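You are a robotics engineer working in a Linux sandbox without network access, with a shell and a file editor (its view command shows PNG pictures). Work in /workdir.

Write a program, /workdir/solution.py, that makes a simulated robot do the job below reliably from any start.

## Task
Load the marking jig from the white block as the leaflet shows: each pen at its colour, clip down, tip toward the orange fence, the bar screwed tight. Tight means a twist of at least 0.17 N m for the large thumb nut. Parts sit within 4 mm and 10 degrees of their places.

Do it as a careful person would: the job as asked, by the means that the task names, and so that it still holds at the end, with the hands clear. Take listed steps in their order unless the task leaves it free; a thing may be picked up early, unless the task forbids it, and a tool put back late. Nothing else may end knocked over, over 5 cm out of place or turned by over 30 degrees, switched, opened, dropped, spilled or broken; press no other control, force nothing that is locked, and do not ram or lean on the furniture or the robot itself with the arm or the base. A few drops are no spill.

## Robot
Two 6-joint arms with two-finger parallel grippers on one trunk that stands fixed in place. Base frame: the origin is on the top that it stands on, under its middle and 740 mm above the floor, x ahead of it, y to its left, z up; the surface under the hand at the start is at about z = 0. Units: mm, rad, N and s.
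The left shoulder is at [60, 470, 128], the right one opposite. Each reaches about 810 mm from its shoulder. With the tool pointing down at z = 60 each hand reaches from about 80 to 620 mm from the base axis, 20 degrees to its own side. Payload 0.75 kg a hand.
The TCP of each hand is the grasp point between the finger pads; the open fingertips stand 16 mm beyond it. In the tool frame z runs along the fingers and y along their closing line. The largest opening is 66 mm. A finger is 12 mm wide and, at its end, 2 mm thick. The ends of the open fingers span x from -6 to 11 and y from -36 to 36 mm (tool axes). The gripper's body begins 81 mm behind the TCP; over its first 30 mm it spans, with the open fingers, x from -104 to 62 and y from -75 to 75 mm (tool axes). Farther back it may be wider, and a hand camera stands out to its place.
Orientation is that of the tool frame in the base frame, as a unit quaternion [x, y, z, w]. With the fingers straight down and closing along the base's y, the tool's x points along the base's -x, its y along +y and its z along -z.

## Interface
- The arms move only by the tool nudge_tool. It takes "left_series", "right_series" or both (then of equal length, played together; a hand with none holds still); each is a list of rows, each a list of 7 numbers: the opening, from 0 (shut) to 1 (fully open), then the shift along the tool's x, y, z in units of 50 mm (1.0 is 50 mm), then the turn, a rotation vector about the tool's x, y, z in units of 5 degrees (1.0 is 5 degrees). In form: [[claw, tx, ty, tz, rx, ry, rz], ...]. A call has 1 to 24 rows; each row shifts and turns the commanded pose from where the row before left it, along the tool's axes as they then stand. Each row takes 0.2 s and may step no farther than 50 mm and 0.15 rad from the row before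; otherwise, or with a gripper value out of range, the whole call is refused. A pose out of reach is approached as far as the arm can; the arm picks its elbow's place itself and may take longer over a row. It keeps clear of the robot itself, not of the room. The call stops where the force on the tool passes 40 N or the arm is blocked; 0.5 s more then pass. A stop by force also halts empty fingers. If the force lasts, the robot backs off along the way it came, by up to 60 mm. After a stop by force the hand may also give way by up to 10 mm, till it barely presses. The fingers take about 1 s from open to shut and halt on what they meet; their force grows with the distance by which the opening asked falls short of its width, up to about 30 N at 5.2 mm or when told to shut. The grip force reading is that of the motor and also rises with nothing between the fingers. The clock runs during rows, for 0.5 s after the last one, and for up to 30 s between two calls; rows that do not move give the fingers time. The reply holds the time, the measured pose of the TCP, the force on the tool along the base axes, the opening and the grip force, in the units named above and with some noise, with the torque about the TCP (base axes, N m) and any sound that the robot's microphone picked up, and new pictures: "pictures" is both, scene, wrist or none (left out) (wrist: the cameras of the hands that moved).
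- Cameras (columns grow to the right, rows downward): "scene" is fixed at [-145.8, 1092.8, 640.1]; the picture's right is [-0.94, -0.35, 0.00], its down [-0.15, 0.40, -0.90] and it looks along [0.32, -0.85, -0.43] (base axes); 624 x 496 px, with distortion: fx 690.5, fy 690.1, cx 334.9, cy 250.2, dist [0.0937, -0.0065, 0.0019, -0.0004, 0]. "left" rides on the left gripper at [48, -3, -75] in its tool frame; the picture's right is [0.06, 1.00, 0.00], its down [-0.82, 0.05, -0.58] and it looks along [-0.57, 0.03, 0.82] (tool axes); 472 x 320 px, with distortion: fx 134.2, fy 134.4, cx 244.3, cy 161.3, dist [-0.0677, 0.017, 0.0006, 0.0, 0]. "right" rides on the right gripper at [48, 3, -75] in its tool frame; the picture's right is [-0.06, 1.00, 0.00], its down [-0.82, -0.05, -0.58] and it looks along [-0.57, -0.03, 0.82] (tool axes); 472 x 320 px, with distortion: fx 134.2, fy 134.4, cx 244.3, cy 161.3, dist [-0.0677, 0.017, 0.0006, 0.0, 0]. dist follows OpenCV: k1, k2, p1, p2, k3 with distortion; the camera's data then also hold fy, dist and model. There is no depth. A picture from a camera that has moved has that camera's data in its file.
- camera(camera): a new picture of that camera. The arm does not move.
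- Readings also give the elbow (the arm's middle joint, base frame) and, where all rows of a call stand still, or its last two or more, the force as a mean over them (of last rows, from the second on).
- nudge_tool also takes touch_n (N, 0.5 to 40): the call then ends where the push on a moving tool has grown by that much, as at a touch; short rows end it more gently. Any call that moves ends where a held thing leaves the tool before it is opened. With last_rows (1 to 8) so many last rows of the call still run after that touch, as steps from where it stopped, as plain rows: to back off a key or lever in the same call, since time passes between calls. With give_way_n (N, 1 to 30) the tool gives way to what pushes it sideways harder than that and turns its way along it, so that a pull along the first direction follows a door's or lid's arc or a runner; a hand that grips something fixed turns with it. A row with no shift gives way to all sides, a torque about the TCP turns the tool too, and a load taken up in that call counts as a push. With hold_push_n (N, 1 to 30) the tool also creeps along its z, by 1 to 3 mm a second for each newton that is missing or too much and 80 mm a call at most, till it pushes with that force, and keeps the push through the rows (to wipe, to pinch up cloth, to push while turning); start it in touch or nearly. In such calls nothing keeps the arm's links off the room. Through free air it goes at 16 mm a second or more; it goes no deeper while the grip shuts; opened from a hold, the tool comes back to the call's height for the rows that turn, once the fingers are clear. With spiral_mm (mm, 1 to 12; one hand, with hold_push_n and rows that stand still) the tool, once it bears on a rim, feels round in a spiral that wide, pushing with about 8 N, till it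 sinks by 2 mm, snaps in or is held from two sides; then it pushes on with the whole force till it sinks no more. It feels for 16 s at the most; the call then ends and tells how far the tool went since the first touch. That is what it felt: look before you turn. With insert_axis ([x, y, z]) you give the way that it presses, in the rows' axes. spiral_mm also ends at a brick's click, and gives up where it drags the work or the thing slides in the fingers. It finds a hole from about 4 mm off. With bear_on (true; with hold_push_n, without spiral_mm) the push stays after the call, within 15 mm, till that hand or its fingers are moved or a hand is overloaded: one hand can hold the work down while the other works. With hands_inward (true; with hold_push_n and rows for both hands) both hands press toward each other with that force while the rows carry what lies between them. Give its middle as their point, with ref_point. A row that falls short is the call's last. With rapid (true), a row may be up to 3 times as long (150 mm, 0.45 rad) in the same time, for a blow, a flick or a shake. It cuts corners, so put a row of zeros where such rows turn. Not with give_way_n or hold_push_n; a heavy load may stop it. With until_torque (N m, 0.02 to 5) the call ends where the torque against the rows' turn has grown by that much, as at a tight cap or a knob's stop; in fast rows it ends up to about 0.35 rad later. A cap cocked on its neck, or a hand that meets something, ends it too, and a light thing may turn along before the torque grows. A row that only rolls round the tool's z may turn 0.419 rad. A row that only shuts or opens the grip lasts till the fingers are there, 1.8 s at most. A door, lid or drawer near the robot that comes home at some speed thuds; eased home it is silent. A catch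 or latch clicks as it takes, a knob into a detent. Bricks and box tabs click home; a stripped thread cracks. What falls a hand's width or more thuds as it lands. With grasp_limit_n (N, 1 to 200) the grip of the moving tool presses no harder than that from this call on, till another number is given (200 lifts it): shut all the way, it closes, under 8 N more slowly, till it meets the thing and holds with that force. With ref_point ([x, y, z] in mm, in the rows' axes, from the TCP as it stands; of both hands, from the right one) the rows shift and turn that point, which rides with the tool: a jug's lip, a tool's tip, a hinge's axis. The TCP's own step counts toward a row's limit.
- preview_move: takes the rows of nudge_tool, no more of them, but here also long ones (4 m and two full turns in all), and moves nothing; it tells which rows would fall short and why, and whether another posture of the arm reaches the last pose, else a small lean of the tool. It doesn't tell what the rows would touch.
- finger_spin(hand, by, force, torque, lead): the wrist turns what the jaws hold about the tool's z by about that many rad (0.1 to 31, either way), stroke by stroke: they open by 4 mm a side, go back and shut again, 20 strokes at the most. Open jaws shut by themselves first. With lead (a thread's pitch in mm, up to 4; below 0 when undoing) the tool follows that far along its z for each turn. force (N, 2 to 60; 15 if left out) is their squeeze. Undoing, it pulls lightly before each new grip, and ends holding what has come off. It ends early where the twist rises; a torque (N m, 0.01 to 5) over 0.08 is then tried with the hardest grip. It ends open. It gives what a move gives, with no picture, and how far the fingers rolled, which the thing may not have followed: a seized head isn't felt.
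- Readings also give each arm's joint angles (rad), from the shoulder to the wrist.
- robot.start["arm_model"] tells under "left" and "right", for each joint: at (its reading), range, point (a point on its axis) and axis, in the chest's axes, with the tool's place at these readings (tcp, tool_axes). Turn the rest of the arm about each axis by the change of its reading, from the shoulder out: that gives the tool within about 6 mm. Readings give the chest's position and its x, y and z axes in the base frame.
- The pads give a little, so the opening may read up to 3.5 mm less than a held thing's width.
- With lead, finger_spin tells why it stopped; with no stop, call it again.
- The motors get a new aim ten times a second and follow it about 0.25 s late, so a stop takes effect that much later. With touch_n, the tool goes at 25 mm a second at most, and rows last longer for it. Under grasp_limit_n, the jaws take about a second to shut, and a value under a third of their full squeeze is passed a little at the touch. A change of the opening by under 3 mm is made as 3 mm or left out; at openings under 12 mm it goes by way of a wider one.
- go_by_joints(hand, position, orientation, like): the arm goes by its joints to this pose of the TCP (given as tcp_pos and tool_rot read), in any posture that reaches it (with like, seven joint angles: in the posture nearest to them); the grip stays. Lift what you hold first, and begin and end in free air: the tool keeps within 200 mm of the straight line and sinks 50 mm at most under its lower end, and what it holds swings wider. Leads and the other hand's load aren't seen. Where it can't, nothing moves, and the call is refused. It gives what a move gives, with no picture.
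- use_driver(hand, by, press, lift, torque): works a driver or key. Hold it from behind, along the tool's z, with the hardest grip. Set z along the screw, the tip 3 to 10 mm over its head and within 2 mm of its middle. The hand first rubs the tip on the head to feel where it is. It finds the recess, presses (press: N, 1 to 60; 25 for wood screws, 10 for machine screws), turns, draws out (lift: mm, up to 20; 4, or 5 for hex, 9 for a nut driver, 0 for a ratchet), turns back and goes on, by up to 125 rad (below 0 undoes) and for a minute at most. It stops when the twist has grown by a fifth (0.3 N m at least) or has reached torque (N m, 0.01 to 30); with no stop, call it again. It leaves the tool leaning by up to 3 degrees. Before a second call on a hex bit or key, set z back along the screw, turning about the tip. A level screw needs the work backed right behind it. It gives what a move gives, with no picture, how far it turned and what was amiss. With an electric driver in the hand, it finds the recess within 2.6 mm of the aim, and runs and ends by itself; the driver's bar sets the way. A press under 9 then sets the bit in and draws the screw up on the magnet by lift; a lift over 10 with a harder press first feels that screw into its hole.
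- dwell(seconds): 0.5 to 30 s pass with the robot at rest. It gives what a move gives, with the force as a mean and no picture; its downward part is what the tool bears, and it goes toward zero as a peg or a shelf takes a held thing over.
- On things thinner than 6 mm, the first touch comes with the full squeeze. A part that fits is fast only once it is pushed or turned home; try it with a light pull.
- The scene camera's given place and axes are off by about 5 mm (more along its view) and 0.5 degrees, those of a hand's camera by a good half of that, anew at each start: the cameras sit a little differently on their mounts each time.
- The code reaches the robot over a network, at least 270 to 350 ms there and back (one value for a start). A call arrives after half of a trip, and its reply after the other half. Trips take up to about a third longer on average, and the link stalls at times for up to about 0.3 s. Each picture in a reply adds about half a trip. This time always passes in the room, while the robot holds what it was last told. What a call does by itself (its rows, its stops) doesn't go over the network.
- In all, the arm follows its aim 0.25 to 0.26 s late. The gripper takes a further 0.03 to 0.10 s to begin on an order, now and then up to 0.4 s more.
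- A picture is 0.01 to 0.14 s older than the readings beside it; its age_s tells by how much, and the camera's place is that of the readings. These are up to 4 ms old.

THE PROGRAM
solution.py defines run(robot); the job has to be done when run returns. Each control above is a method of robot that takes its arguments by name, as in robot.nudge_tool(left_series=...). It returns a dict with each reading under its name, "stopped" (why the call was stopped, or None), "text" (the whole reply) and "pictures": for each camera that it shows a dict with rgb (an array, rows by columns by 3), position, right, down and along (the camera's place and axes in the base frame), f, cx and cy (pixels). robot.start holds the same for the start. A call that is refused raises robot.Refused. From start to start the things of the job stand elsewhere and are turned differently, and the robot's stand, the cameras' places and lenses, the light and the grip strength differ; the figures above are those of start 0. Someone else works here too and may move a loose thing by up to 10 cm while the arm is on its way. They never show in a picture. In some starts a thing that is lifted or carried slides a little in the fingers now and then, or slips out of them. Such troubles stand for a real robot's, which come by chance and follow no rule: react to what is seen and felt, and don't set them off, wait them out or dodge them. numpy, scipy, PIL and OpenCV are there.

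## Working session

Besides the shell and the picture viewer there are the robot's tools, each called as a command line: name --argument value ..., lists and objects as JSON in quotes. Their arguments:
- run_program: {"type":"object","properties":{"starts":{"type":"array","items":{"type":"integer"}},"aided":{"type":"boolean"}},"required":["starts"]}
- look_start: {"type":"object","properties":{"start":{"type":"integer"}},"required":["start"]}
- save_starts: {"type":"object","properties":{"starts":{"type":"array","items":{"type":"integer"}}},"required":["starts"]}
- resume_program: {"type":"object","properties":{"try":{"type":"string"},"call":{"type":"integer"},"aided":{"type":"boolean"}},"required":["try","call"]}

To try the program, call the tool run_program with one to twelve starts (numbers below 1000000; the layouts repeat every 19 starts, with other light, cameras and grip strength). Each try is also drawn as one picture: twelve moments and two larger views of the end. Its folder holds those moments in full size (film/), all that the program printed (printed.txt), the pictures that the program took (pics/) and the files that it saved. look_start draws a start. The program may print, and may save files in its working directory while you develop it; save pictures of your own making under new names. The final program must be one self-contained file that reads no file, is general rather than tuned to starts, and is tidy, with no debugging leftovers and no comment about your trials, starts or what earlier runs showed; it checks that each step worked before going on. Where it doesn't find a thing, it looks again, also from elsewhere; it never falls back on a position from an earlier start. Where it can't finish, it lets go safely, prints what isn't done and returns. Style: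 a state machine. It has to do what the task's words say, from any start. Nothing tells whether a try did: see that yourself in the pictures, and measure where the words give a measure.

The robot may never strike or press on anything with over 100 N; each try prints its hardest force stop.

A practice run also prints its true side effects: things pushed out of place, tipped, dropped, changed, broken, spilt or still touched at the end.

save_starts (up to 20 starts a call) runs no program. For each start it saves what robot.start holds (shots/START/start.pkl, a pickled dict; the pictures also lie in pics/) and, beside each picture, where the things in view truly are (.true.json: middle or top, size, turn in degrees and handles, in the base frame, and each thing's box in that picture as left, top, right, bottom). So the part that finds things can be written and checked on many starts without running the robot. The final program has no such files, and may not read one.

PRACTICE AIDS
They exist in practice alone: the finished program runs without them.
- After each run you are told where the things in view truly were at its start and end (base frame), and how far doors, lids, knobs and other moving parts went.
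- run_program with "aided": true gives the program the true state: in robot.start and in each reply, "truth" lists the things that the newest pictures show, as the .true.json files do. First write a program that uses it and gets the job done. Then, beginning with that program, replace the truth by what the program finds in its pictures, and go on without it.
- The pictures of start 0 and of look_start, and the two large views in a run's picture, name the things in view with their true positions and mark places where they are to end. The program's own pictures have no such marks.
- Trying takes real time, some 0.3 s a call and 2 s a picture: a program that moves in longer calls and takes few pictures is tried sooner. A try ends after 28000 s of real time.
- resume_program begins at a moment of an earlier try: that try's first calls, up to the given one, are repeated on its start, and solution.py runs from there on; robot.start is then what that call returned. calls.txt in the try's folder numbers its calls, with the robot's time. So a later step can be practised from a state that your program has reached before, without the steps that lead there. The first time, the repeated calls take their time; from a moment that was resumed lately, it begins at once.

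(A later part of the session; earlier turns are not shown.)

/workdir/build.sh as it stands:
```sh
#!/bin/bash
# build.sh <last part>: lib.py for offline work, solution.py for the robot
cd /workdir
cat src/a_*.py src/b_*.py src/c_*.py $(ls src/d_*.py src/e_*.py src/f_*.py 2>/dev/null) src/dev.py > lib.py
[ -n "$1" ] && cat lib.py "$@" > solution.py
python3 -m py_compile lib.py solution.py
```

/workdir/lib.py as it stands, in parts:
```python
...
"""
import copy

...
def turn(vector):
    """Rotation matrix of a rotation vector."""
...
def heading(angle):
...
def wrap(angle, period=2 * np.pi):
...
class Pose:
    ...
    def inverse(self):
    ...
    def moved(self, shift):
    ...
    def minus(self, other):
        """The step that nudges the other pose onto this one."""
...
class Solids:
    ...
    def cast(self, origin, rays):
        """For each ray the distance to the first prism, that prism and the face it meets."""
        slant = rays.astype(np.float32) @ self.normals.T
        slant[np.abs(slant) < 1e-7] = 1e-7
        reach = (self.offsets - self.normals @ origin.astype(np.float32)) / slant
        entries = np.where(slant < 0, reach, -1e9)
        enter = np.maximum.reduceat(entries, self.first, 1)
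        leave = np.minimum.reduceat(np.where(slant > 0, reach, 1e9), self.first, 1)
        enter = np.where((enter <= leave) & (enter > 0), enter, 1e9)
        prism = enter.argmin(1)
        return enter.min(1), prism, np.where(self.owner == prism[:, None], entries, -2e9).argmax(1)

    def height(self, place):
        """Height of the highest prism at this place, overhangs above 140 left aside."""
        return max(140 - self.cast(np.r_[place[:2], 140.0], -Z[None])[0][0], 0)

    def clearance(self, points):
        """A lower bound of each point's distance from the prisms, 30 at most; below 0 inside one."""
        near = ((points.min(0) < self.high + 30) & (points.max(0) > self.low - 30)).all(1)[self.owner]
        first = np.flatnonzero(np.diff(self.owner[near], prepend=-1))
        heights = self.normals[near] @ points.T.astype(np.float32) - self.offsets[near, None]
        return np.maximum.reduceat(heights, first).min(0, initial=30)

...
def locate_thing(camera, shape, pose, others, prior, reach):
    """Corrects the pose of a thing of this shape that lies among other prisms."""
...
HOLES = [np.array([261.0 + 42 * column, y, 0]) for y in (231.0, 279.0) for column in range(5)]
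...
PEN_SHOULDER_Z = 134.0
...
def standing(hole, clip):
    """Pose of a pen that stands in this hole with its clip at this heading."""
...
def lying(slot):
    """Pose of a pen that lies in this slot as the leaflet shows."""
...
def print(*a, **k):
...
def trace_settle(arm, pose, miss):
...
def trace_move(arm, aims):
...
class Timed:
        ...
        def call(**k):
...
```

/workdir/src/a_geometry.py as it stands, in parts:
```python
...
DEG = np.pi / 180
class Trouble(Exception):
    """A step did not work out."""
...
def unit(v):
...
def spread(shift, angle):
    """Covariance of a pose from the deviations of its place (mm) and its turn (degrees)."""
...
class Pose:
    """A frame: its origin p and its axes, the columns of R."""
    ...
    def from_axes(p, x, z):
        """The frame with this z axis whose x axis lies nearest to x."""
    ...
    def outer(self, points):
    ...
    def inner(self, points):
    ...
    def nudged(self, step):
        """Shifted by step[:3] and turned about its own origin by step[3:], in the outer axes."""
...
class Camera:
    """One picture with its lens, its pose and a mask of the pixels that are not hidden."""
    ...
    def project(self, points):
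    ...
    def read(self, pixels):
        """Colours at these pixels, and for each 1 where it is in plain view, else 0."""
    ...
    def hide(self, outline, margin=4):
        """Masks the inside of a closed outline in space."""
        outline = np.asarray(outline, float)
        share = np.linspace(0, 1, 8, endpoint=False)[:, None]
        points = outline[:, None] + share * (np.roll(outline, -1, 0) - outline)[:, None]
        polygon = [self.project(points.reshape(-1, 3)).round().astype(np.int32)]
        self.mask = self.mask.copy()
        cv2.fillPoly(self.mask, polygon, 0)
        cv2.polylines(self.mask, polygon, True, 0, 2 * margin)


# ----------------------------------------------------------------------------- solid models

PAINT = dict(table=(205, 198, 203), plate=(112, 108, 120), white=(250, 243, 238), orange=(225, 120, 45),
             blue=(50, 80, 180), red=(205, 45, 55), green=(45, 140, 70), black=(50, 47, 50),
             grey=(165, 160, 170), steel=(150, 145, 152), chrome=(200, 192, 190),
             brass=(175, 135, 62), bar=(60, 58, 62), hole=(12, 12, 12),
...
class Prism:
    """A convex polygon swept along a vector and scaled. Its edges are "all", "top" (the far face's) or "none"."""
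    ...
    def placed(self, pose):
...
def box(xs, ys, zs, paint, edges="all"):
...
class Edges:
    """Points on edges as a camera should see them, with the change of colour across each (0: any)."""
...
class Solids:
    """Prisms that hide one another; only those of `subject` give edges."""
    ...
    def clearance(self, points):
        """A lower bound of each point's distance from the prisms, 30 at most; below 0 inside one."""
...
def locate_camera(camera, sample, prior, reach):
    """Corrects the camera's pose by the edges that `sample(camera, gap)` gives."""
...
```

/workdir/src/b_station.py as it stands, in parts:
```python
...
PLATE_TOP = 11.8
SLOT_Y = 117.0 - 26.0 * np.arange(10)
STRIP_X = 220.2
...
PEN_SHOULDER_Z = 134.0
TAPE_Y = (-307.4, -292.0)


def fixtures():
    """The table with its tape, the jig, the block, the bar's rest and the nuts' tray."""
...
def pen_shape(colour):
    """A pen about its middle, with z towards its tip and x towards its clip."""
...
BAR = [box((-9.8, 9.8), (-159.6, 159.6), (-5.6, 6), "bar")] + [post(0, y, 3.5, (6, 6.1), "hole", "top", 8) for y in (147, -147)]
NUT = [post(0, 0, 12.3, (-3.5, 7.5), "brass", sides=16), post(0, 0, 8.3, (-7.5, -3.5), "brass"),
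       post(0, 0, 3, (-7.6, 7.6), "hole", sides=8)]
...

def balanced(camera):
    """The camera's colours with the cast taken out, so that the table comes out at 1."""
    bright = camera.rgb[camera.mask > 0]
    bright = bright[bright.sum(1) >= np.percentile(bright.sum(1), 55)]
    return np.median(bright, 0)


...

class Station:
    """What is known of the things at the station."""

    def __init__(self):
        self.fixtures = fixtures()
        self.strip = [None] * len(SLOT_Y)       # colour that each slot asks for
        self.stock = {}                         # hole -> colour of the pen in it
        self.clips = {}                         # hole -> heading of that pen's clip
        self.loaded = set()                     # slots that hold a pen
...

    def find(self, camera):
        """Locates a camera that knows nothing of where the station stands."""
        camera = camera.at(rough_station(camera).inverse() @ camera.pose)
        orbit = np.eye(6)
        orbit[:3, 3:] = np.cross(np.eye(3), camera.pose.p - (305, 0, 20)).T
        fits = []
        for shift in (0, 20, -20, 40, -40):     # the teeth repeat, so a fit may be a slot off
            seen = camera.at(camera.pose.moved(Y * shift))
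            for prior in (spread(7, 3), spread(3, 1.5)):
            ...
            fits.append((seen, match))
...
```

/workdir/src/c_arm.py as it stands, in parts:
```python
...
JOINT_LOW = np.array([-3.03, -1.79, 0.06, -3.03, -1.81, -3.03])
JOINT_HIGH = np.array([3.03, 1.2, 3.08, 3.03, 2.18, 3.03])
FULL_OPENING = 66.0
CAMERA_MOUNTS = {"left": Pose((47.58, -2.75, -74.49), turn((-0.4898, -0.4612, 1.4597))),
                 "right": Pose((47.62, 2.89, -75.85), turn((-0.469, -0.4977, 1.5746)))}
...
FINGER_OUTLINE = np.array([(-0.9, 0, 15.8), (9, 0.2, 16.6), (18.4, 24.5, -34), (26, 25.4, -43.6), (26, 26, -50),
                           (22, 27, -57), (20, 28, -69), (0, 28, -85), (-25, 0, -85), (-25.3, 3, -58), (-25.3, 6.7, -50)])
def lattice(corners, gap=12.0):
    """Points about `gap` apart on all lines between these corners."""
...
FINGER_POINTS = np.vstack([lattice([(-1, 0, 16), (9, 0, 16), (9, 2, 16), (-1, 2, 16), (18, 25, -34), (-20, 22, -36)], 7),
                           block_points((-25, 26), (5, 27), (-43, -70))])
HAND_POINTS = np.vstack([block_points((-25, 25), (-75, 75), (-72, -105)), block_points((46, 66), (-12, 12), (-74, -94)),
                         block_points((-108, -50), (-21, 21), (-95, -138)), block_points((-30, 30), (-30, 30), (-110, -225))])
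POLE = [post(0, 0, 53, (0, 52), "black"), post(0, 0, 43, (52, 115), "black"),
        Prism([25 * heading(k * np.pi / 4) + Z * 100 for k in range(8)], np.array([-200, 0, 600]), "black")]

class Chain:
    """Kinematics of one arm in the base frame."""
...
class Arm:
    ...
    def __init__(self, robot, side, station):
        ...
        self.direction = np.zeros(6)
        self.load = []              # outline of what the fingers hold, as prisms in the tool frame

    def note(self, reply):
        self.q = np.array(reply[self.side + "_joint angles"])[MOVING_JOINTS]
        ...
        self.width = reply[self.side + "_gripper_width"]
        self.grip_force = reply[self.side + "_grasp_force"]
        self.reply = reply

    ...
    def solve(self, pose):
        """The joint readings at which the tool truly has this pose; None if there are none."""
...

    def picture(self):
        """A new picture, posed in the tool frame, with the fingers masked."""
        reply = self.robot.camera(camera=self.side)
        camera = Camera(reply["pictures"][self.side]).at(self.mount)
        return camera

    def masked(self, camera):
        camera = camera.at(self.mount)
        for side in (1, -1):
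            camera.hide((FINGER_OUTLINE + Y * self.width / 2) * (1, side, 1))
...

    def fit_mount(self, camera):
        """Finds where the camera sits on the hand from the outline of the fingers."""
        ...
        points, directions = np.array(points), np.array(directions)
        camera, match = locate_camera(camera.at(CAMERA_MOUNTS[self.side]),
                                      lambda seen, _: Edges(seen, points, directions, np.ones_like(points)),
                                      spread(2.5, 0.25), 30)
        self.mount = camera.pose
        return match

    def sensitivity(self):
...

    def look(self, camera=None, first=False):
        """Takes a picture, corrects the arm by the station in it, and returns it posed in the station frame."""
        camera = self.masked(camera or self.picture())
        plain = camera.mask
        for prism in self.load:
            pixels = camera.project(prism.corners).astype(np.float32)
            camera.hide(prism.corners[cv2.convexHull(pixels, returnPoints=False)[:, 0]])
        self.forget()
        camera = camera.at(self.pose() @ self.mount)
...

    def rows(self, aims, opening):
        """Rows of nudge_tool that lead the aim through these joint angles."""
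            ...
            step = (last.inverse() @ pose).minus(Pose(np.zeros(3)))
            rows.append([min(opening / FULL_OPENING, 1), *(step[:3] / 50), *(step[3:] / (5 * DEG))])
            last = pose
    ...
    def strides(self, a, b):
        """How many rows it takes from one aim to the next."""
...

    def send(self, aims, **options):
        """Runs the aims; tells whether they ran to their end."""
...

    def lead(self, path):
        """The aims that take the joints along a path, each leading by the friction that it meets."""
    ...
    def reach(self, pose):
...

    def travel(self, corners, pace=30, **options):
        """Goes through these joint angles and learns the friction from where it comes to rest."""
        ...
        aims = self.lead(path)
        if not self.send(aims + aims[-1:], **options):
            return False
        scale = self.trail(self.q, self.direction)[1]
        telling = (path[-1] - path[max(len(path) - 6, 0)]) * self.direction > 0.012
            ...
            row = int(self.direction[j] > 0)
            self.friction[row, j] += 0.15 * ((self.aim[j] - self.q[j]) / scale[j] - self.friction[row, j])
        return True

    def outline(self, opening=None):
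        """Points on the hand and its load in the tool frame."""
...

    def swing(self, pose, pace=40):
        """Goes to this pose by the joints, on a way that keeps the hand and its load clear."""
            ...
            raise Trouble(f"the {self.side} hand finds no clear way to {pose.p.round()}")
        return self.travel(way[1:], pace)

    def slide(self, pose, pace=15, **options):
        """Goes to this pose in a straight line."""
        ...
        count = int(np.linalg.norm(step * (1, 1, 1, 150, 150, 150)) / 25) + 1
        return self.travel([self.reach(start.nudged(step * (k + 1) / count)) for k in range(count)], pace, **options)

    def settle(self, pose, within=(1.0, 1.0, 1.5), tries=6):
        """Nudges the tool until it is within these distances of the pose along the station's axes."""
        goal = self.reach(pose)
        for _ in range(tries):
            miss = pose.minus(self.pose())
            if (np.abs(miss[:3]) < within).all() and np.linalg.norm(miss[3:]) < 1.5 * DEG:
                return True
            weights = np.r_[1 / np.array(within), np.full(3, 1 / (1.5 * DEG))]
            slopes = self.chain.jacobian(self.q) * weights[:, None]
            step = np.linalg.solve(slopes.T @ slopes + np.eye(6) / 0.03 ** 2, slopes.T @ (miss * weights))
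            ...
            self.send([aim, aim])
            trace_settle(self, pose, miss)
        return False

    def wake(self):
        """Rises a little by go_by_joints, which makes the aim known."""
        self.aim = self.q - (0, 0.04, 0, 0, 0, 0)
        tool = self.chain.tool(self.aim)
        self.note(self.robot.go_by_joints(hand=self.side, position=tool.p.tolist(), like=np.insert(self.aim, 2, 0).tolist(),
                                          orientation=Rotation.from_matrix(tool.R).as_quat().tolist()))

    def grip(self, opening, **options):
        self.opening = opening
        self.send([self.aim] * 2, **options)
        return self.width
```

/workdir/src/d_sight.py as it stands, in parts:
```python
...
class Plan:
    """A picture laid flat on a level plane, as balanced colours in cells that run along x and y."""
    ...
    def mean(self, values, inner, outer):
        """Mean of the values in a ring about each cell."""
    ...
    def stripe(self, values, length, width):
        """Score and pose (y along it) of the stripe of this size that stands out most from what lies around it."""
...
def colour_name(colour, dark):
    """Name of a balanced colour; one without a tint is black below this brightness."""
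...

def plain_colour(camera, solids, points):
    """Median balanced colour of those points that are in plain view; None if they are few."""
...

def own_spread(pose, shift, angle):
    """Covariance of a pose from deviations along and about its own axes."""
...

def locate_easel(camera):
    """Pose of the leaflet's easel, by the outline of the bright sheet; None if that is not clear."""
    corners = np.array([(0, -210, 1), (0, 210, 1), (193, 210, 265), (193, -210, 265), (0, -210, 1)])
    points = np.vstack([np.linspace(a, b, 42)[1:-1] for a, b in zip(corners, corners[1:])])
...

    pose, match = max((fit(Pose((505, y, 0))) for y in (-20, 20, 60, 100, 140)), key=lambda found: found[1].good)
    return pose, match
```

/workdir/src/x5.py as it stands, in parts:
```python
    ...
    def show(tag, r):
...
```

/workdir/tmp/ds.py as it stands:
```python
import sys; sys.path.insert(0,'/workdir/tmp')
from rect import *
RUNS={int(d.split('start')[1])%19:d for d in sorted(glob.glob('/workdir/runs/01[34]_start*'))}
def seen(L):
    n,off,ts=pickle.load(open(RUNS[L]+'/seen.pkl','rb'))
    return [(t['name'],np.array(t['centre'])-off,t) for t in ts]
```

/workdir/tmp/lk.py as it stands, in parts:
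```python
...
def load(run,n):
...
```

```bash
cd /workdir; mkdir -p old; cp -r src old/src_a; python3 - <<'E'
s=open('src/b_station.py').read()
a=s.index('class Station:'); b=s.index('    def find(self, camera):')
s=s[:a]+'''class Thing:
    """A pen, the bar or a nut. Its seat is ("hole", n), ("slot", n), ("stud", side), ("studs", 0) or None."""

    def __init__(self, kind, pose, colour=None, seat=None):
        self.kind, self.pose, self.colour, self.seat = kind, pose, colour, seat
        self.shape = pen_shape(colour) if kind == "pen" else BAR if kind == "bar" else NUT

    def prisms(self, pose=None):
        return [prism.placed(pose or self.pose) for prism in self.shape]


class Station:
    """What is known of the things at the station."""

    def __init__(self):
        self.fixtures = fixtures()
        self.strip = []                     # colour that each slot asks for
        self.things = []                    # loose things whose place is known and that no hand holds
        self.easel = Pose((466, 0, 0))      # foot of the leaflet's easel; until it is seen, as near as it can be

    def all(self, kind):
        return [thing for thing in self.things if thing.kind == kind]

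    def at(self, *seat):
        return next((thing for thing in self.things if thing.seat == seat), None)

    def fixed(self):
        patches = [box((STRIP_X - 6.8, STRIP_X + 6.8), (y - 9.8, y + 9.8), (PLATE_TOP, PLATE_TOP + 0.3),
                       colour.replace("grey", "table"), "top") for y, colour in zip(SLOT_Y, self.strip)]
        return self.fixtures + patches

    def loose(self, but=None):
        return [prism for thing in self.things if thing is not but for prism in thing.prisms()]

    def prisms(self, but=None):
        return self.fixed() + self.loose(but)

    def obstacles(self, but=None):
        """All that a hand must keep off, with the neighbouring station and both leaflets."""
        wedge = np.array([(0, 0, 0), (204, 0, 280), (330, 0, 0)])
        return self.prisms(but) + [Prism(wedge - Y * 330, Y * 660, "white").placed(self.easel),
                                   Prism(wedge + (466, -340, 0), Y * -500, "white"),
                                   box((120, 520), (-800, -338), (0, 30), "white"),
                                   box((120, 520), (-800, -375), (0, 110), "white")]

    def locate(self, camera, prior, reach):
        return locate_camera(camera, Solids(self.fixed(), self.loose()).edges, prior, reach)

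'''+s[b:]
s=s.replace('''def balanced(camera):''','''def upright(place):
    """Pose of a nut whose collar rests on this place."""
    return Pose(place + Z * NUT_HALF)


def balanced(camera):''')
s=s.replace('''TAPE_Y = (-307.4, -292.0)
''','''BAR_SEAT = np.array([347.1, 0, 41.0])
BAR_HALF, NUT_HALF = 5.8, 7.5
TAPE_Y = (-307.4, -292.0)
''')
open('src/b_station.py','w').write(s)

s=open('src/c_arm.py').read()
s=s.replace('''        self.load = []              # outline of what the fingers hold, as prisms in the tool frame
''','''        self.load, self.held = None, None       # the thing in the fingers, and its pose in the tool frame
''')
s=s.replace('''    def note(self, reply):''','''    def call(self, control, **arguments):
        try:
            return getattr(self.robot, control)(**arguments)
        except self.robot.Refused as refusal:
            raise Trouble(f"{control} was refused: {refusal}") from refusal

    def note(self, reply):''')
s=s.replace('''        self.grip_force = reply[self.side + "_grasp_force"]
''','')
a=s.index('    def picture(self):'); b=s.index('    def fit_mount')
s=s[:a]+'''    def picture(self):
        """A new picture, posed in the tool frame, with the fingers masked."""
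        camera = Camera(self.call("camera", camera=self.side)["pictures"][self.side]).at(self.mount)
        for side in (1, -1):
            camera.hide((FINGER_OUTLINE + Y * self.width / 2) * (1, side, 1), 3)
        camera.hide([(0, -90, -69), (0, 90, -69), (0, 90, -110), (0, -90, -110)])
        return camera

'''+s[b:]
s=s.replace('''        camera, match = locate_camera(camera.at(CAMERA_MOUNTS[self.side]),
                                      lambda seen, _: Edges(seen, points, directions, np.ones_like(points)),
                                      spread(2.5, 0.25), 30)
        self.mount = camera.pose
        return match
''','''        self.mount = locate_camera(camera.at(CAMERA_MOUNTS[self.side]),
                                   lambda seen, _: Edges(seen, points, directions, np.ones_like(points)),
                                   spread(2.5, 0.25), 30)[0].pose
''')
s=s.replace('''    def look(self, camera=None, first=False):''','''    def look(self, first=False):''')
s=s.replace('''        camera = self.masked(camera or self.picture())
        plain = camera.mask
        for prism in self.load:
            pixels = camera.project(prism.corners).astype(np.float32)
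            camera.hide(prism.corners[cv2.convexHull(pixels, returnPoints=False)[:, 0]])
''','''        camera = self.picture()
        plain = camera.mask
        for prism in self.carried():
            camera.hide_prism(prism)
''')
a=s.index('    def send(self'); b=s.index('    def lead(self')
s=s[:a]+'''    def nudge(self, rows, aim, **options):
        """Runs rows that end at this aim; tells whether they ran to their end. Only a twist may stop them."""
        self.note(self.call("nudge_tool", **{self.side + "_series": rows}, **options))
        stopped = self.reply["stopped"]
        self.aim = (self.q if stopped else aim).copy()
        trace_move(self, aim)
        if stopped and not ("until_torque" in options and "torque" in stopped):
            self.wake()
            raise Trouble(stopped)
        return not stopped

    def send(self, aims, **options):
        aims = [q for a, b in zip([self.aim] + aims, aims) for q in np.linspace(a, b, self.strides(a, b) + 1)[1:]]
        for first in range(0, len(aims), 24):
            part = aims[first:first + 24]
            self.nudge(self.rows(part), part[-1], **options)

'''+s[b:]
s=s.replace('def rows(self, aims, opening):','def rows(self, aims):').replace('min(opening / FULL_OPENING, 1)','min(self.opening / FULL_OPENING, 1)')
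s=s.replace('''        if not self.send(aims + aims[-1:], **options):
            return False
''','''        self.send(aims + aims[-1:])
''').replace('def travel(self, corners, pace=30, **options):','def travel(self, corners, pace=30):')
s=s.replace('''self.friction[row, j])
        return True
''','''self.friction[row, j])
''')
a=s.index('    def outline(self'); b=s.index('    def swing(self')
s=s[:a]+'''    def carried(self):
        return self.load.prisms(self.held) if self.load else []

    def outline(self):
        """Points on the hand and its load in the tool frame."""
        return np.vstack([hand_points(max(self.opening, self.width))] + [lattice(p.corners, 8) for p in self.carried()])

    def obstacles(self, but=None):
        return Solids(self.station.obstacles(but) + [p.placed(Pose(self.error[:3])) for p in POLE])

    def ease(self, *poses):
        """How far the joints stay from their limits and from awkward postures at these poses."""
        qs = [self.solve(pose) for pose in poses]
        if any(q is None for q in qs):
            return -1.0
        qs = np.array(qs)
        return min((qs - JOINT_LOW).min(), (JOINT_HIGH - qs).min(), qs[:, 2].min() - 0.5, qs[:, 4].min() - 0.3)

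'''+s[b:]
s=s.replace('        return self.travel(way[1:], pace)','        self.travel(way[1:], pace)')
s=s.replace('def slide(self, pose, pace=15, **options):','def slide(self, pose, pace=15):')
s=s.replace('return self.travel([self.reach(start.nudged(step * (k + 1) / count)) for k in range(count)], pace, **options)','self.travel([self.reach(start.nudged(step * (k + 1) / count)) for k in range(count)], pace)')
s=s.replace('def settle(self, pose, within=(1.0, 1.0, 1.5), tries=6):','def settle(self, pose, within=(1.0, 1.0, 1.5), degrees=(1.2, 1.2, 1.2), tries=6):')
s=s.replace('''        """Nudges the tool until it is within these distances of the pose along the station's axes."""
        goal = self.reach(pose)
''','''        """Nudges the tool until it is this near to the pose, along and about the station's axes."""
        goal, weights = self.reach(pose), 1 / np.r_[within, np.multiply(degrees, DEG)]
''')
s=s.replace('''            if (np.abs(miss[:3]) < within).all() and np.linalg.norm(miss[3:]) < 1.5 * DEG:
                return True
            weights = np.r_[1 / np.array(within), np.full(3, 1 / (1.5 * DEG))]
''','''            if (np.abs(miss * weights) < 1).all():
                break
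''')
s=s.replace('''            trace_settle(self, pose, miss)
        return False
''','''            trace_settle(self, pose, miss)
''')
a=s.index('    def wake(self')
s=s[:a]+'''    def wake(self):
        """Rises a little by go_by_joints, which makes the aim known."""
        self.aim = self.q - (0, 0.04, 0, 0, 0, 0)
        tool = self.chain.tool(self.aim)
        self.note(self.call("go_by_joints", hand=self.side, position=tool.p.tolist(), like=np.insert(self.aim, 2, 0).tolist(),
                            orientation=Rotation.from_matrix(tool.R).as_quat().tolist()))

    def roll(self, angle, stride, **options):
        """Rolls the tool about its own z; tells whether it got there."""
        count = int(abs(angle) / stride) + 1
        row = [self.opening / FULL_OPENING, 0, 0, 0, 0, 0, float(angle / count / (5 * DEG))]
        for first in range(0, count, 24):
            rows = [row] * min(24, count - first)
            if not self.nudge(rows, self.aim + np.eye(6)[5] * self.chain.sign * angle * len(rows) / count, **options):
                return False
        return True

    def overlook(self, target, distance):
        """Looks at the target from this far, as nearly from above as the arm can; None if it cannot."""
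        away = unit((target - self.error[:3] - self.chain.shoulder) * (1, 1, 0))
        obstacles, points = self.obstacles(), self.outline()
        for tilt in np.arange(0, 37, 12) * DEG:
            for front in (-X, Y, -Y):
                axes = Pose.from_axes(target, front, away * np.sin(tilt) - Z * np.cos(tilt))
                pose = axes @ Pose(-self.mount.p - Z * distance)
                if self.ease(pose) > 0.08 and obstacles.clearance(pose.outer(points)).min() > 15:
                    self.swing(pose)
                    return self.look()
        return None

    # ---- holding

    def shut(self, width, force=200):
        """Shuts the fingers on a thing that should be this wide."""
        self.opening = 0
        self.send([self.aim] * 2, grasp_limit_n=force)
        if abs(self.width - width) > 3.5:
            raise Trouble(f"the {self.side} fingers shut to {self.width} mm instead of {width}")

    def open(self, opening):
        self.opening = opening
        self.send([self.aim] * 2)

    def take(self, thing, held):
        self.station.things.remove(thing)
        self.load, self.held, thing.seat = thing, held, None

    def leave(self, opening, pose, seat=None):
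        """Lets go of the load, which then has this pose."""
        self.open(opening)
        thing, self.load = self.load, None
        thing.pose, thing.seat = pose, seat
        self.station.things.append(thing)
'''
s=s.replace('''class Chain:''','''def hand_points(opening):
    finger = FINGER_POINTS + Y * opening / 2
    return np.vstack([finger, finger * (1, -1, 1), HAND_POINTS])


class Chain:''')
open('src/c_arm.py','w').write(s)
s=open('src/a_geometry.py').read()
s=s.replace('''        cv2.polylines(self.mask, polygon, True, 0, 2 * margin)
''','''        cv2.polylines(self.mask, polygon, True, 0, 2 * margin)

    def hide_prism(self, prism, margin=4):
        local = self.pose.inner(prism.corners)
        if local[:, 2].min() > 1:
            hull = cv2.convexHull((local[:, :2] / local[:, 2:]).astype(np.float32), returnPoints=False)
            self.hide(prism.corners[hull[:, 0]], margin)
''')
open('src/a_geometry.py','w').write(s)
E
grep -n "lattice(" src/*.py | head; python3 -c "
import sys; sys.path.insert(0,'/workdir'); exec(open('src/a_geometry.py').read()+open('src/b_station.py').read()+open('src/c_arm.py').read())
import time
for sh in (pen_shape('red'),BAR,NUT):
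    t=time.time(); print([len(lattice(p.corners,8)) for p in sh], time.time()-t)
print(len(hand_points(20)))
"
```

```text
src/c_arm.py:20:def lattice(corners, gap=12.0):
src/c_arm.py:29:    return lattice([(x, y, z) for x in xs for y in ys for z in zs], 20)
src/c_arm.py:32:FINGER_POINTS = np.vstack([lattice([(-1, 0, 16), (9, 0, 16), (9, 2, 16), (-1, 2, 16), (18, 25, -34), (-20, 22, -36)], 7),
src/c_arm.py:322:        return np.vstack([hand_points(max(self.opening, self.width))] + [lattice(p.corners, 8) for p in self.carried()])
[129, 13, 9, 24] 0.02048325538635254
[358, 6, 6] 0.009594917297363281
[111, 40, 17] 0.02725839614868164
494
```

```bash
cd /workdir; python3 - <<'E'
s=open('src/d_sight.py').read()
a=s.index('def plain_colour'); b=s.index('def own_spread')
s=s[:a]+'''def plain_colour(camera, solids, points, dark):
    """Name of the colour at those points that are in plain view; None if they are few."""
    colours, visible = camera.read(camera.project(points))
    sight = points - camera.pose.p
    clear = (visible > 0) & (solids.cast(camera.pose.p, unit(sight))[0] > np.linalg.norm(sight, axis=1) - 4)
    return colour_name(np.median(colours[clear], 0) / balanced(camera), dark) if clear.sum() >= 10 else None


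def strip_colour(camera, solids, slot):
    points = np.array([(STRIP_X + dx, SLOT_Y[slot] + dy, PLATE_TOP) for dx in (-3, 0, 3) for dy in (-5, -2, 2, 5)])
    return plain_colour(camera, solids, points, 0.6)


def barrel_colour(camera, solids, hole):
    front = unit((camera.pose.p - HOLES[hole]) * (1, 1, 0))
    points = np.array([HOLES[hole] + Z * z + 5.4 * front + side * np.cross(Z, front)
                       for z in range(56, 126, 3) for side in (-2, 0, 2)])
    return plain_colour(camera, solids, points, 0.34)


def pen_top(camera, hole):
    """Heading of a standing pen's clip, seen from right above, and whether it is clear; None if there is no pen."""
    x, y, _ = HOLES[hole]
    plan = Plan(camera, PEN_SHOULDER_Z, (x - 16, x + 16), (y - 16, y + 16), 0.25)
    shade = plan.colours.mean(-1)
    score = (plan.mean(shade, 6.4, 7.4) - plan.mean(shade, 4.4, 5.4)) / np.percentile(shade, 60)
    score[np.hypot(*np.moveaxis(plan.points[..., :2] - (x, y), -1, 0)) > 7] = 0
    if score.max() < 0.35:
        return None
    middle = plan.points[np.unravel_index(score.argmax(), score.shape)]
    angles = np.arange(360) * DEG
    ring = np.array([[middle + radius * heading(angle) for angle in angles] for radius in np.arange(7.2, 9.1, 0.3)])
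    profile = gaussian_filter1d(camera.read(camera.project(ring))[0].mean((0, 2)), 4, mode="wrap")
    dip = np.minimum(np.roll(profile, 22), np.roll(profile, -22)) / profile - 1
    clip = angles[dip.argmax()]
    rival = dip[np.abs(wrap(angles - clip)) > 35 * DEG].max()
    print("   top", hole, round(clip / DEG), dip.max().round(2), rival.round(2), score.max().round(2), middle - HOLES[hole])
    return clip, dip.max() > max(0.12, 2 * rival)


def rough_nuts(camera):
    """Places of the brass-coloured spots of a nut's size, the clearest first."""
    plan = Plan(camera, 12, (-60, 505), (-420, 420), 2.0)
    r, g, b = np.moveaxis(plan.colours, -1, 0)
    hue = (g - b) / np.maximum(r - b, 0.01)
    brass = (r - b > 0.3 * r) & (r > 0.25) & (hue > 0.58) & (hue < 1.2) & (plan.visible > 0)
    below = camera.pose.p + (plan.points - camera.pose.p) * camera.pose.p[2] / (camera.pose.p[2] - 12)
    on_tape = brass & (np.abs(below[..., 1] - np.mean(TAPE_Y)) < 12)
    if on_tape.any():
        brass &= ~on_tape | (hue < max(np.median(hue[on_tape]), 0.8) - 0.05)
    score, places = plan.mean(brass, 0, 12), []
    while score.max() > 0.55:
        place = plan.points[np.unravel_index(score.argmax(), score.shape)]
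        distances = np.linalg.norm(plan.points - place, axis=-1)
        places.append(plan.points[brass & (distances < 17)].mean(0))
        score[distances < 24] = 0
    return places


def nut_plan(camera, top):
    """The level plane about a nut's top, and how yellow it is in each cell."""
    plan = Plan(camera, top[2], (top[0] - 26, top[0] + 26), (top[1] - 26, top[1] + 26), 0.4)
    r, _, b = np.moveaxis(plan.colours, -1, 0)
    return plan, np.clip(((r - b) / r - 0.08) / 0.3, 0, 1), np.linalg.norm(plan.points - top, axis=-1) < 10


def nut_hole(camera, top):
    """Middle of the hole in an upright nut whose top is near this point and at its height; None if it does not show."""
    plan, yellow, near = nut_plan(camera, top)
    red = plan.colours[..., 0]
    darkness = near * (plan.mean(yellow, 5, 10) > 0.5) * (1 - plan.mean(red, 0, 2.6) / plan.mean(red, 4.5, 8))
    return plan.points[np.unravel_index(darkness.argmax(), red.shape)] if darkness.max() > 0.5 else None


def nut_from_above(camera, place, solids):
    """Pose of the nut near this place: upright if its hole shows, else on its side by the step of its outline."""
    floor = max(solids.height(place + shift) for shift in (5 * X, -5 * X, 5 * Y, -5 * Y))
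    top = camera.pose.p + (place - camera.pose.p) * (floor + 15 - camera.pose.p[2]) / (place - camera.pose.p)[2]
    hole = nut_hole(camera, top)
    if hole is not None:
        return Pose(hole - Z * NUT_HALF)
    plan, yellow, near = nut_plan(camera, top)
    offsets, best = plan.points[22:-21, 22:-21] - top, (0.15, None)
    for angle in np.arange(0, 360, 4) * DEG:
        along, across = offsets @ heading(angle), np.abs(offsets @ heading(angle + np.pi / 2))
        shape = ((np.abs(along) < 7.5) & (across < np.where(along > -3.5, 12.5, 8.3))).astype(np.float32)
        score = near * cv2.filter2D(yellow - 0.6, -1, shape / shape.sum())
        if score.max() > best[0]:
            middle = plan.points[np.unravel_index(score.argmax(), score.shape)] - Z * 2.5
            best = score.max(), Pose.from_axes(middle, Z, heading(angle))
    return best[1]


def rough_bar(camera, z):
    """Pose of the long dark stripe at about this height; None if there is none."""
    plan = Plan(camera, z, (130, 560), (-440, 330), 3.0)
    score, pose = plan.stripe(np.clip((0.52 - plan.colours.max(-1)) / 0.15, 0, 1), 320, 20)
    return pose if score > 0.55 else None


def rest_bar(pose, solids):
    """The bar's pose with the height and slope at which it lies on what is under it."""
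    steps = np.linspace(-158, 158, 80)
    line = [pose.outer((0, y, 0)) for y in steps]
    heights = np.array([max(solids.height(point + side * pose.R[:, 0]) for side in (-7, 0, 7)) for point in line])
    slope = min(np.linspace(-0.2, 0.2, 81), key=lambda slope: (heights - slope * steps).max() + abs(slope))
    along = unit(pose.R[:, 1] * (1, 1, 0)) + Z * slope
    middle = np.r_[pose.p[:2], (heights - slope * steps).max() + BAR_HALF]
    return Pose.from_axes(middle, np.cross(along, Z), np.cross(np.cross(along, Z), along))


'''+s[b:]
s=s.replace('''def locate_easel(camera):
    """Pose of the leaflet's easel, by the outline of the bright sheet; None if that is not clear."""
''','''def locate_easel(camera, others):
    """Pose of the leaflet's easel, by the outline of the bright sheet; None if that is not clear."""
    camera = copy.copy(camera)
    for prism in others + [box((300, 478), (-140, 140), (15, 16), "white"), box((300, 456), (205, 305), (47, 48), "white")]:
        camera.hide_prism(prism, 2)
''').replace('''key=lambda found: found[1].good)
    return pose, match''','''key=lambda found: found[1].good)
    return pose if match.good > 0.55 and match.count > 50 else None''')
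open('src/d_sight.py','w').write(s)
E
cat > tmp/p11.py <<'E'
import sys; sys.path.insert(0,'/workdir/tmp')
from ds import *
S=Station(); sol=Solids(S.fixed())
for L in range(19):
    T=[(c,t) for n,c,t in seen(L) if n=='clamp bar'][0]
    line=f'{L} {T[0]} {T[1]["yaw"]} {T[1]["tilt"]}'
    for k in (8,9,10,11):
        try: d=load(RUNS[L],k)
        except Exception: continue
        c=d['camera']
        if k>8 and np.linalg.norm(c.pose.p[:2]-T[0][:2])>130 or k>8 and c.pose.p[2]<215: continue
        p=rough_bar(c,20)
        if p is None: line+=' | none'; continue
        p0=p
        p,m=locate_thing(c,BAR,p,S.fixed(),own_spread(p,(3,3,6),(2,0.5,1)),14)
        p1=p
        p,m=locate_thing(c,BAR,p,S.fixed(),own_spread(p,(1.5,1.5,3),(1,0.5,0.5)),8)
        r=rest_bar(p,sol)
        line+=f' | {k} {(p.p-T[0]).round(1)} t{np.arcsin(p.R[2,1])/DEG:.1f} g{m.good:.2f} rest {r.p[2]-T[0][2]:.1f} t{np.arcsin(r.R[2,1])/DEG:.1f}'
    print(line)
E
./build.sh; python3 tmp/p11.py | sed 's/  */ /g'
```

```text
0 [453. -5. 22.] -90.0 0 | 8 [ 1. 0.1 -3.1] t1.0 g0.98 rest -0.6 t0.0 | 9 [ 1. 3.9 -2. ] t-1.4 g1.00 rest -0.6 t0.0
1 [460. 0. 22.] -90.0 0 | 8 [ 0.9 0.4 -5. ] t1.4 g0.94 rest -0.6 t0.0 | 9 [ 1.1 4.5 -4.3] t-1.4 g1.00 rest -0.6 t0.0
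2 [460. 0. 22.] -90.0 0 | 8 [ 2.3 3.1 -8.7] t1.8 g0.96 rest -0.6 t0.0 | 9 [0.5 1.5 1.8] t-1.7 g0.97 rest -0.6 t0.0
3 [460. 0. 22.] -90.0 0 | 8 [ 2.2 2.2 -6.6] t1.4 g0.95 rest -0.6 t0.0 | 9 [ 1.6 4.8 -6.2] t-1.0 g1.00 rest -0.6 t0.0
4 [ 453. -139. 20.] -89.0 5 | 8 [-0.8 2.6 -0.1] t2.8 g0.96 rest -0.5 t4.9 | 9 [-0.4 4.7 1.2] t2.7 g0.99 rest -0.5 t4.9
5 [425. 17. 20.] -81.0 1 | 8 [ 0.8 1.3 -5.7] t0.8 g0.74 rest -0.3 t-0.9 | 9 [ 0.7 -1.5 1.1] t-0.3 g0.69 rest -0.2 t-0.9
6 [467. -4. 22.] -89.0 0 | 8 [ 1.3 1.9 -5.1] t1.1 g0.96 rest -0.6 t0.0 | 9 [ 0.9 4.4 -5. ] t-1.1 g0.88 rest -0.6 t0.0
7 [448. -37. 22.] -84.0 0 | 8 [ 0.4 0. -3.1] t0.9 g0.93 rest -0.6 t0.0 | 9 [ 0.7 -0.4 0.2] t0.1 g1.00 rest -0.6 t0.0
8 [428. 17. 15.] 95.0 3 | 8 [ 0.9 -8.8 -1.3] t0.3 g0.79 rest 0.1 t-3.1 | none
9 [460. 0. 22.] -90.0 0 | 8 [ 2.6 2.7 -8.5] t1.9 g0.96 rest -0.6 t0.0 | 9 [ 0.7 3.3 -2.7] t-1.5 g1.00 rest -0.6 t0.0
10 [ 495. -114. 6.] 90.0 0 | 8 [-0.7 0.2 -0.1] t-0.3 g0.96 rest -0.2 t0.0 | 9 [-3.3 2.2 14.4] t4.3 g0.97 rest 3.0 t1.1
11 [460. 0. 22.] -90.0 0 | 8 [ 0.7 0. -3.6] t1.1 g0.95 rest -0.6 t0.0 | 9 [ 1.7 4.7 -8.6] t-0.4 g1.00 rest -0.6 t0.0
12 [ 479. -112. 22.] -91.0 0 | 8 [ 0.4 -0.7 -2.1] t0.7 g0.98 rest -0.6 t0.0 | 9 [0.5 2.4 5.3] t0.7 g0.99 rest -0.6 t0.0
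13 [460. 0. 22.] -90.0 0 | 8 [ 1.2 1.4 -3.7] t0.8 g0.97 rest -0.6 t0.0 | 9 [ 1.9 6. -8.7] t-1.0 g0.98 rest -0.6 t0.0
14 [460. 0. 22.] -90.0 0 | 8 [ 1.1 0.1 -6.6] t2.1 g0.92 rest -0.6 t0.0 | 9 [ 0.8 4.2 -3. ] t-1.8 g1.00 rest -0.6 t0.0
15 [448. 48. 22.] -96.0 0 | 8 [ 0.4 2.7 -2.2] t1.8 g0.80 rest -0.6 t0.0 | 9 [ 0.8 0.9 -0.9] t-0.8 g0.98 rest -0.6 t0.0
16 [441. -26. 15.] -104.0 3 | 8 [-0.4 0.2 2.3] t1.6 g0.87 rest -0.5 t3.1 | 9 [0.6 3. 0.4] t1.3 g0.94 rest -0.5 t3.1
17 [460. 0. 22.] -90.0 0 | 8 [ 1.4 0.3 -7.7] t2.5 g0.92 rest -0.6 t0.0 | 9 [ 1.2 3.7 -4.4] t-0.9 g1.00 rest -0.6 t0.0
18 [460. 0. 22.] -90.0 0 | 8 [ 1.6 0.4 -6.9] t2.2 g0.89 rest -0.6 t0.0 | 9 [ 1.6 5.2 -7.3] t-0.9 g0.98 rest -0.6 t0.0
```

```bash
cd /workdir; python3 - <<'E'
s=open('src/a_geometry.py').read()
s=s.replace("(self.offsets - self.normals @ origin.astype(np.float32)) / slant","(self.offsets - origin.astype(np.float32) @ self.normals.T) / slant")
a=s.index('    def height(self'); b=s.index('    def clearance')
s=s[:a]+'''    def heights(self, places):
        """Height of the surface at each place; what stands higher than the block is left aside."""
        return np.maximum(50 - self.cast(places * (1, 1, 0) + 50 * Z, np.tile(-Z, (len(places), 1)))[0], 0)

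'''+s[b:]
open('src/a_geometry.py','w').write(s)
s=open('src/d_sight.py').read()
s=s.replace("floor = max(solids.height(place + shift) for shift in (5 * X, -5 * X, 5 * Y, -5 * Y))","floor = np.median(solids.heights(place + 5 * np.array([0 * X, X, -X, Y, -Y])))")
a=s.index('def rest_bar'); b=s.index('def own_spread')
s=s[:a]+'''def rest_bar(pose, solids):
    """The bar's pose with the height and slope at which it lies on what is under it."""
    steps = np.linspace(-158, 158, 80)
    heights = np.max([solids.heights(pose.outer(steps[:, None] * Y + side * X)) for side in (-4, 0, 4)], 0)
    slope = min(np.linspace(-0.2, 0.2, 81), key=lambda slope: (heights - slope * steps).max() + abs(slope))
    across = np.cross(pose.R[:, 1], Z)
    middle = np.r_[pose.p[:2], (heights - slope * steps).max() + BAR_HALF]
    return Pose.from_axes(middle, across, np.cross(across, np.cross(Z, across) + Z * slope))


def locate_bar(camera, pose, others, lengthways=4.0):
    """Corrects the pose of the bar where it lies; None if it is not there."""
    solids = Solids(others)
    for share, reach in ((1, 16), (0.4, 8)):
        pose = rest_bar(pose, solids)
        prior = own_spread(pose, (4 * share, lengthways * share, 0.5), (0.2, 0.2, 1.5 * share))
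        pose, match = locate_thing(camera, BAR, pose, others, prior, reach)
    print("   bar", pose.p, match.count, round(match.good, 2))
    return rest_bar(pose, solids) if match.count > 30 and match.good > 0.55 else None


'''+s[b:]
open('src/d_sight.py','w').write(s)
E
cat > src/e_grips.py <<'E'


# ----------------------------------------------------------------------------- ways to hold things

DOWN = Pose.from_axes((0, 0, 0), -X, -Z).R
PAD = np.array([3.5, 0, 10])        # the point between the fingertips that holds the bar
PEN_OPENING, NUT_DEPTH = 26.0, 11.5


def rotation(axis, angle):
    return Pose((0, 0, 0), turn(axis * angle))


def pen_grip(roll):
    """Pose in the tool frame of a pen that is held from the side, with its clip away from the hand."""
    pen = Pose.from_axes(PAD, Z, np.array([np.cos(30 * DEG), 0, np.sin(30 * DEG)]))
    return pen @ Pose(6 * Z) @ rotation(Z, roll)


def bar_grip(way, shift, slant, lean):
    """Pose of the tool in the bar's frame: shifted and slanted along the bar, and leaning across it."""
    axes = Pose.from_axes((0, 0, 0), way * Y, way * Y * np.sin(slant) - Z * np.cos(slant))
    return Pose((0, shift, 3.5)) @ rotation(Y, lean) @ axes @ Pose(-PAD)


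def roomy(arm, obstacles, opening, pose, room=0.3):
    return obstacles.clearance(pose.outer(hand_points(opening))).min() > room


def plan_pen(arm, pen, slot):
    """The grip that gets this pen from its hole into the slot, and the heading that its clip needs for it."""
    obstacles, hole = arm.obstacles(but=pen), pen.seat[1]
    for roll in np.array([0, 5, 10, 15, 20]) * DEG:
        place = lying(slot) @ pen_grip(roll).inverse()
        if arm.ease(place, place.moved(Z * 50)) > 0.08:
            break
    options = []
    for offset in np.array([0, -10, 10, -20, 20, -30]) * DEG:
        way = (90 if hole < 5 else 270) * DEG + offset
        grasp = standing(hole, way) @ pen_grip(0).inverse()
        poses = [grasp, grasp.moved(Z * 55), grasp @ Pose(-35 * Z)]
        if all(roomy(arm, obstacles, PEN_OPENING, pose, 2) for pose in poses):
            options.append((min(arm.ease(*poses), 0.12), -abs(offset), way))
    if not options or max(options)[0] < 0.02:
        raise Trouble(f"no grip for the pen in hole {hole}")
    return pen_grip(roll), max(options)[2] - roll


def plan_bar(arms, bar):
    """The arm, the grip and the opening that get the bar onto the studs, and its pose there."""
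    seat = Pose(BAR_SEAT) @ rotation(Z, 0 if bar.pose.R[1, 1] > 0 else np.pi)
    options = []
    for arm in arms:
        obstacles, away = arm.obstacles(but=bar), arm.chain.sign * seat.R[1, 1]
        for shift, slant, lean, opening in itertools.product((0, -12, 12, -24, 24, -36, 36), (30, 20, 10, 40),
                                                             (0, -7, 7, -14, 14, -21, 21), (36, 30)):
            cost = abs(shift) / 8 + abs(slant - 30) / 10 + abs(lean) / 7 + (36 - opening) / 6
            options.append((cost, arm, obstacles, (away, shift, slant * DEG, lean * DEG), opening))
    for _, arm, obstacles, style, opening in sorted(options, key=lambda option: option[0]):
        grasp, place = bar.pose @ bar_grip(*style), seat @ bar_grip(*style[:3], 0)
        if (arm.ease(grasp, grasp.moved(Z * 70), place, place.moved(Z * 50)) > 0.08
                and roomy(arm, obstacles, opening, grasp) and roomy(arm, obstacles, opening + 4, grasp.moved(Z * 8))):
            return arm, style, opening, seat
    raise Trouble("no grip for the bar")


def plan_nut(arm, nut, straight):
    """Pose and opening with which this arm can take the nut, its collar pointing as far forward as can be."""
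    obstacles, axis = arm.obstacles(but=nut), nut.pose.R[:, 2]
    if straight and axis[2] < 0.9:
        return None
    fronts = [heading(a) for a in np.arange(0, 360, 15) * DEG] if abs(axis[2]) > 0.7 else [axis, -axis]
    options = []
    for front, tilt, depth, opening in itertools.product(fronts, [0] if straight else range(-45, 46, 15),
                                                         [NUT_DEPTH] if straight else (NUT_DEPTH, 14), (44, 36, 32)):
        axes = Pose.from_axes(nut.pose.p, front, -Z) @ rotation(Y, tilt * DEG)
        pose = axes @ Pose((0 if straight else -3, 0, -depth))
        cost = np.arccos(np.clip(-axis @ axes.R[:, 2], -1, 1)) / (15 * DEG) + (44 - opening) / 10 + depth / 3
        options.append((cost - 2 * min(arm.ease(pose, pose @ Pose(-40 * Z)), 0.4) + 0.2 * front[0], pose, opening))
    for _, pose, opening in sorted(options, key=lambda option: option[0]):
        if (arm.ease(pose, pose @ Pose(-40 * Z)) > 0.06 and roomy(arm, obstacles, opening, pose)
                and roomy(arm, obstacles, opening + 5, pose.moved(Z * 3))):
            return pose, opening
    return None


def plan_handover(giver, taker):
    """Where the giver sets its nut down so that the taker can take it: the tool's pose, and the nut's afterwards."""
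    obstacles, corners = giver.obstacles(), np.vstack([prism.corners for prism in giver.carried()])
    spots = [np.array([x, y, 0.0]) for x in (135, 160) for y in range(-140, 141, 20)]
    spots = [spot for spot in spots if obstacles.clearance(spot + 34 * np.array([X, -X, Y, -Y, 0 * X]) + 8 * Z).min() > 6]
    options = []
    for spot, angle, tilt in itertools.product(spots, np.arange(0, 360, 30) * DEG, range(-50, 51, 10)):
        axes = Pose.from_axes(spot, heading(angle), -Z) @ rotation(Y, tilt * DEG)
        lean = np.arccos(np.clip((axes @ giver.held).R[2, 2], -1, 1)) / DEG
        cost = min(lean, 60 + abs(lean - 90))
        if lean < 22 or abs(lean - 90) < 22:
            pose = axes @ Pose(-giver.held.p)
            pose = pose.moved(Z * (0.5 - pose.outer(corners)[:, 2].min()))
            options.append((cost + 0.1 * abs(tilt), spot, pose, lean < 22))
    reach = {tuple(spot): taker.ease(Pose(spot + 19 * Z, DOWN), Pose(spot + 60 * Z, DOWN)) for spot in spots}
    options = [(cost - 40 * min(giver.ease(pose), reach[tuple(spot)], 0.4), spot, pose, stands)
               for cost, spot, pose, stands in options if cost < min(option[0] for option in options) + 80]
    for _, spot, pose, stands in sorted(options, key=lambda option: option[0]):
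        if min(giver.ease(pose, pose.moved(Z * 40)), reach[tuple(spot)]) > 0.06 and roomy(giver, obstacles, 40, pose, 0):
            return pose, upright(spot) if stands else Pose(spot + 12.5 * Z, (pose @ giver.held).R)
    raise Trouble("no place to set the nut down")
E
sed -i 's/^import copy$/import copy\nimport itertools\nfrom collections import Counter/' src/a_geometry.py; ./build.sh
python3 - <<'E'
import sys; sys.path.insert(0,'/workdir')
from lib import *
old=Pose.from_axes((0, 0, 0), (-np.sin(30*DEG), 0, np.cos(30*DEG)), (np.cos(30*DEG), 0, np.sin(30*DEG))); old=old.moved((3.5,0,10)+6*old.R[:,2])@rotation(Z,.2)
print(old.minus(pen_grip(.2)))
w=1.2; r=0.2
print(np.arctan2(*(standing(0, w) @ pen_grip(0).inverse() @ pen_grip(r)).R[1::-1, 0]), w-r)
E
```

```text
[0. 0. 0. 0. 0. 0.]
1.0 1.0
```

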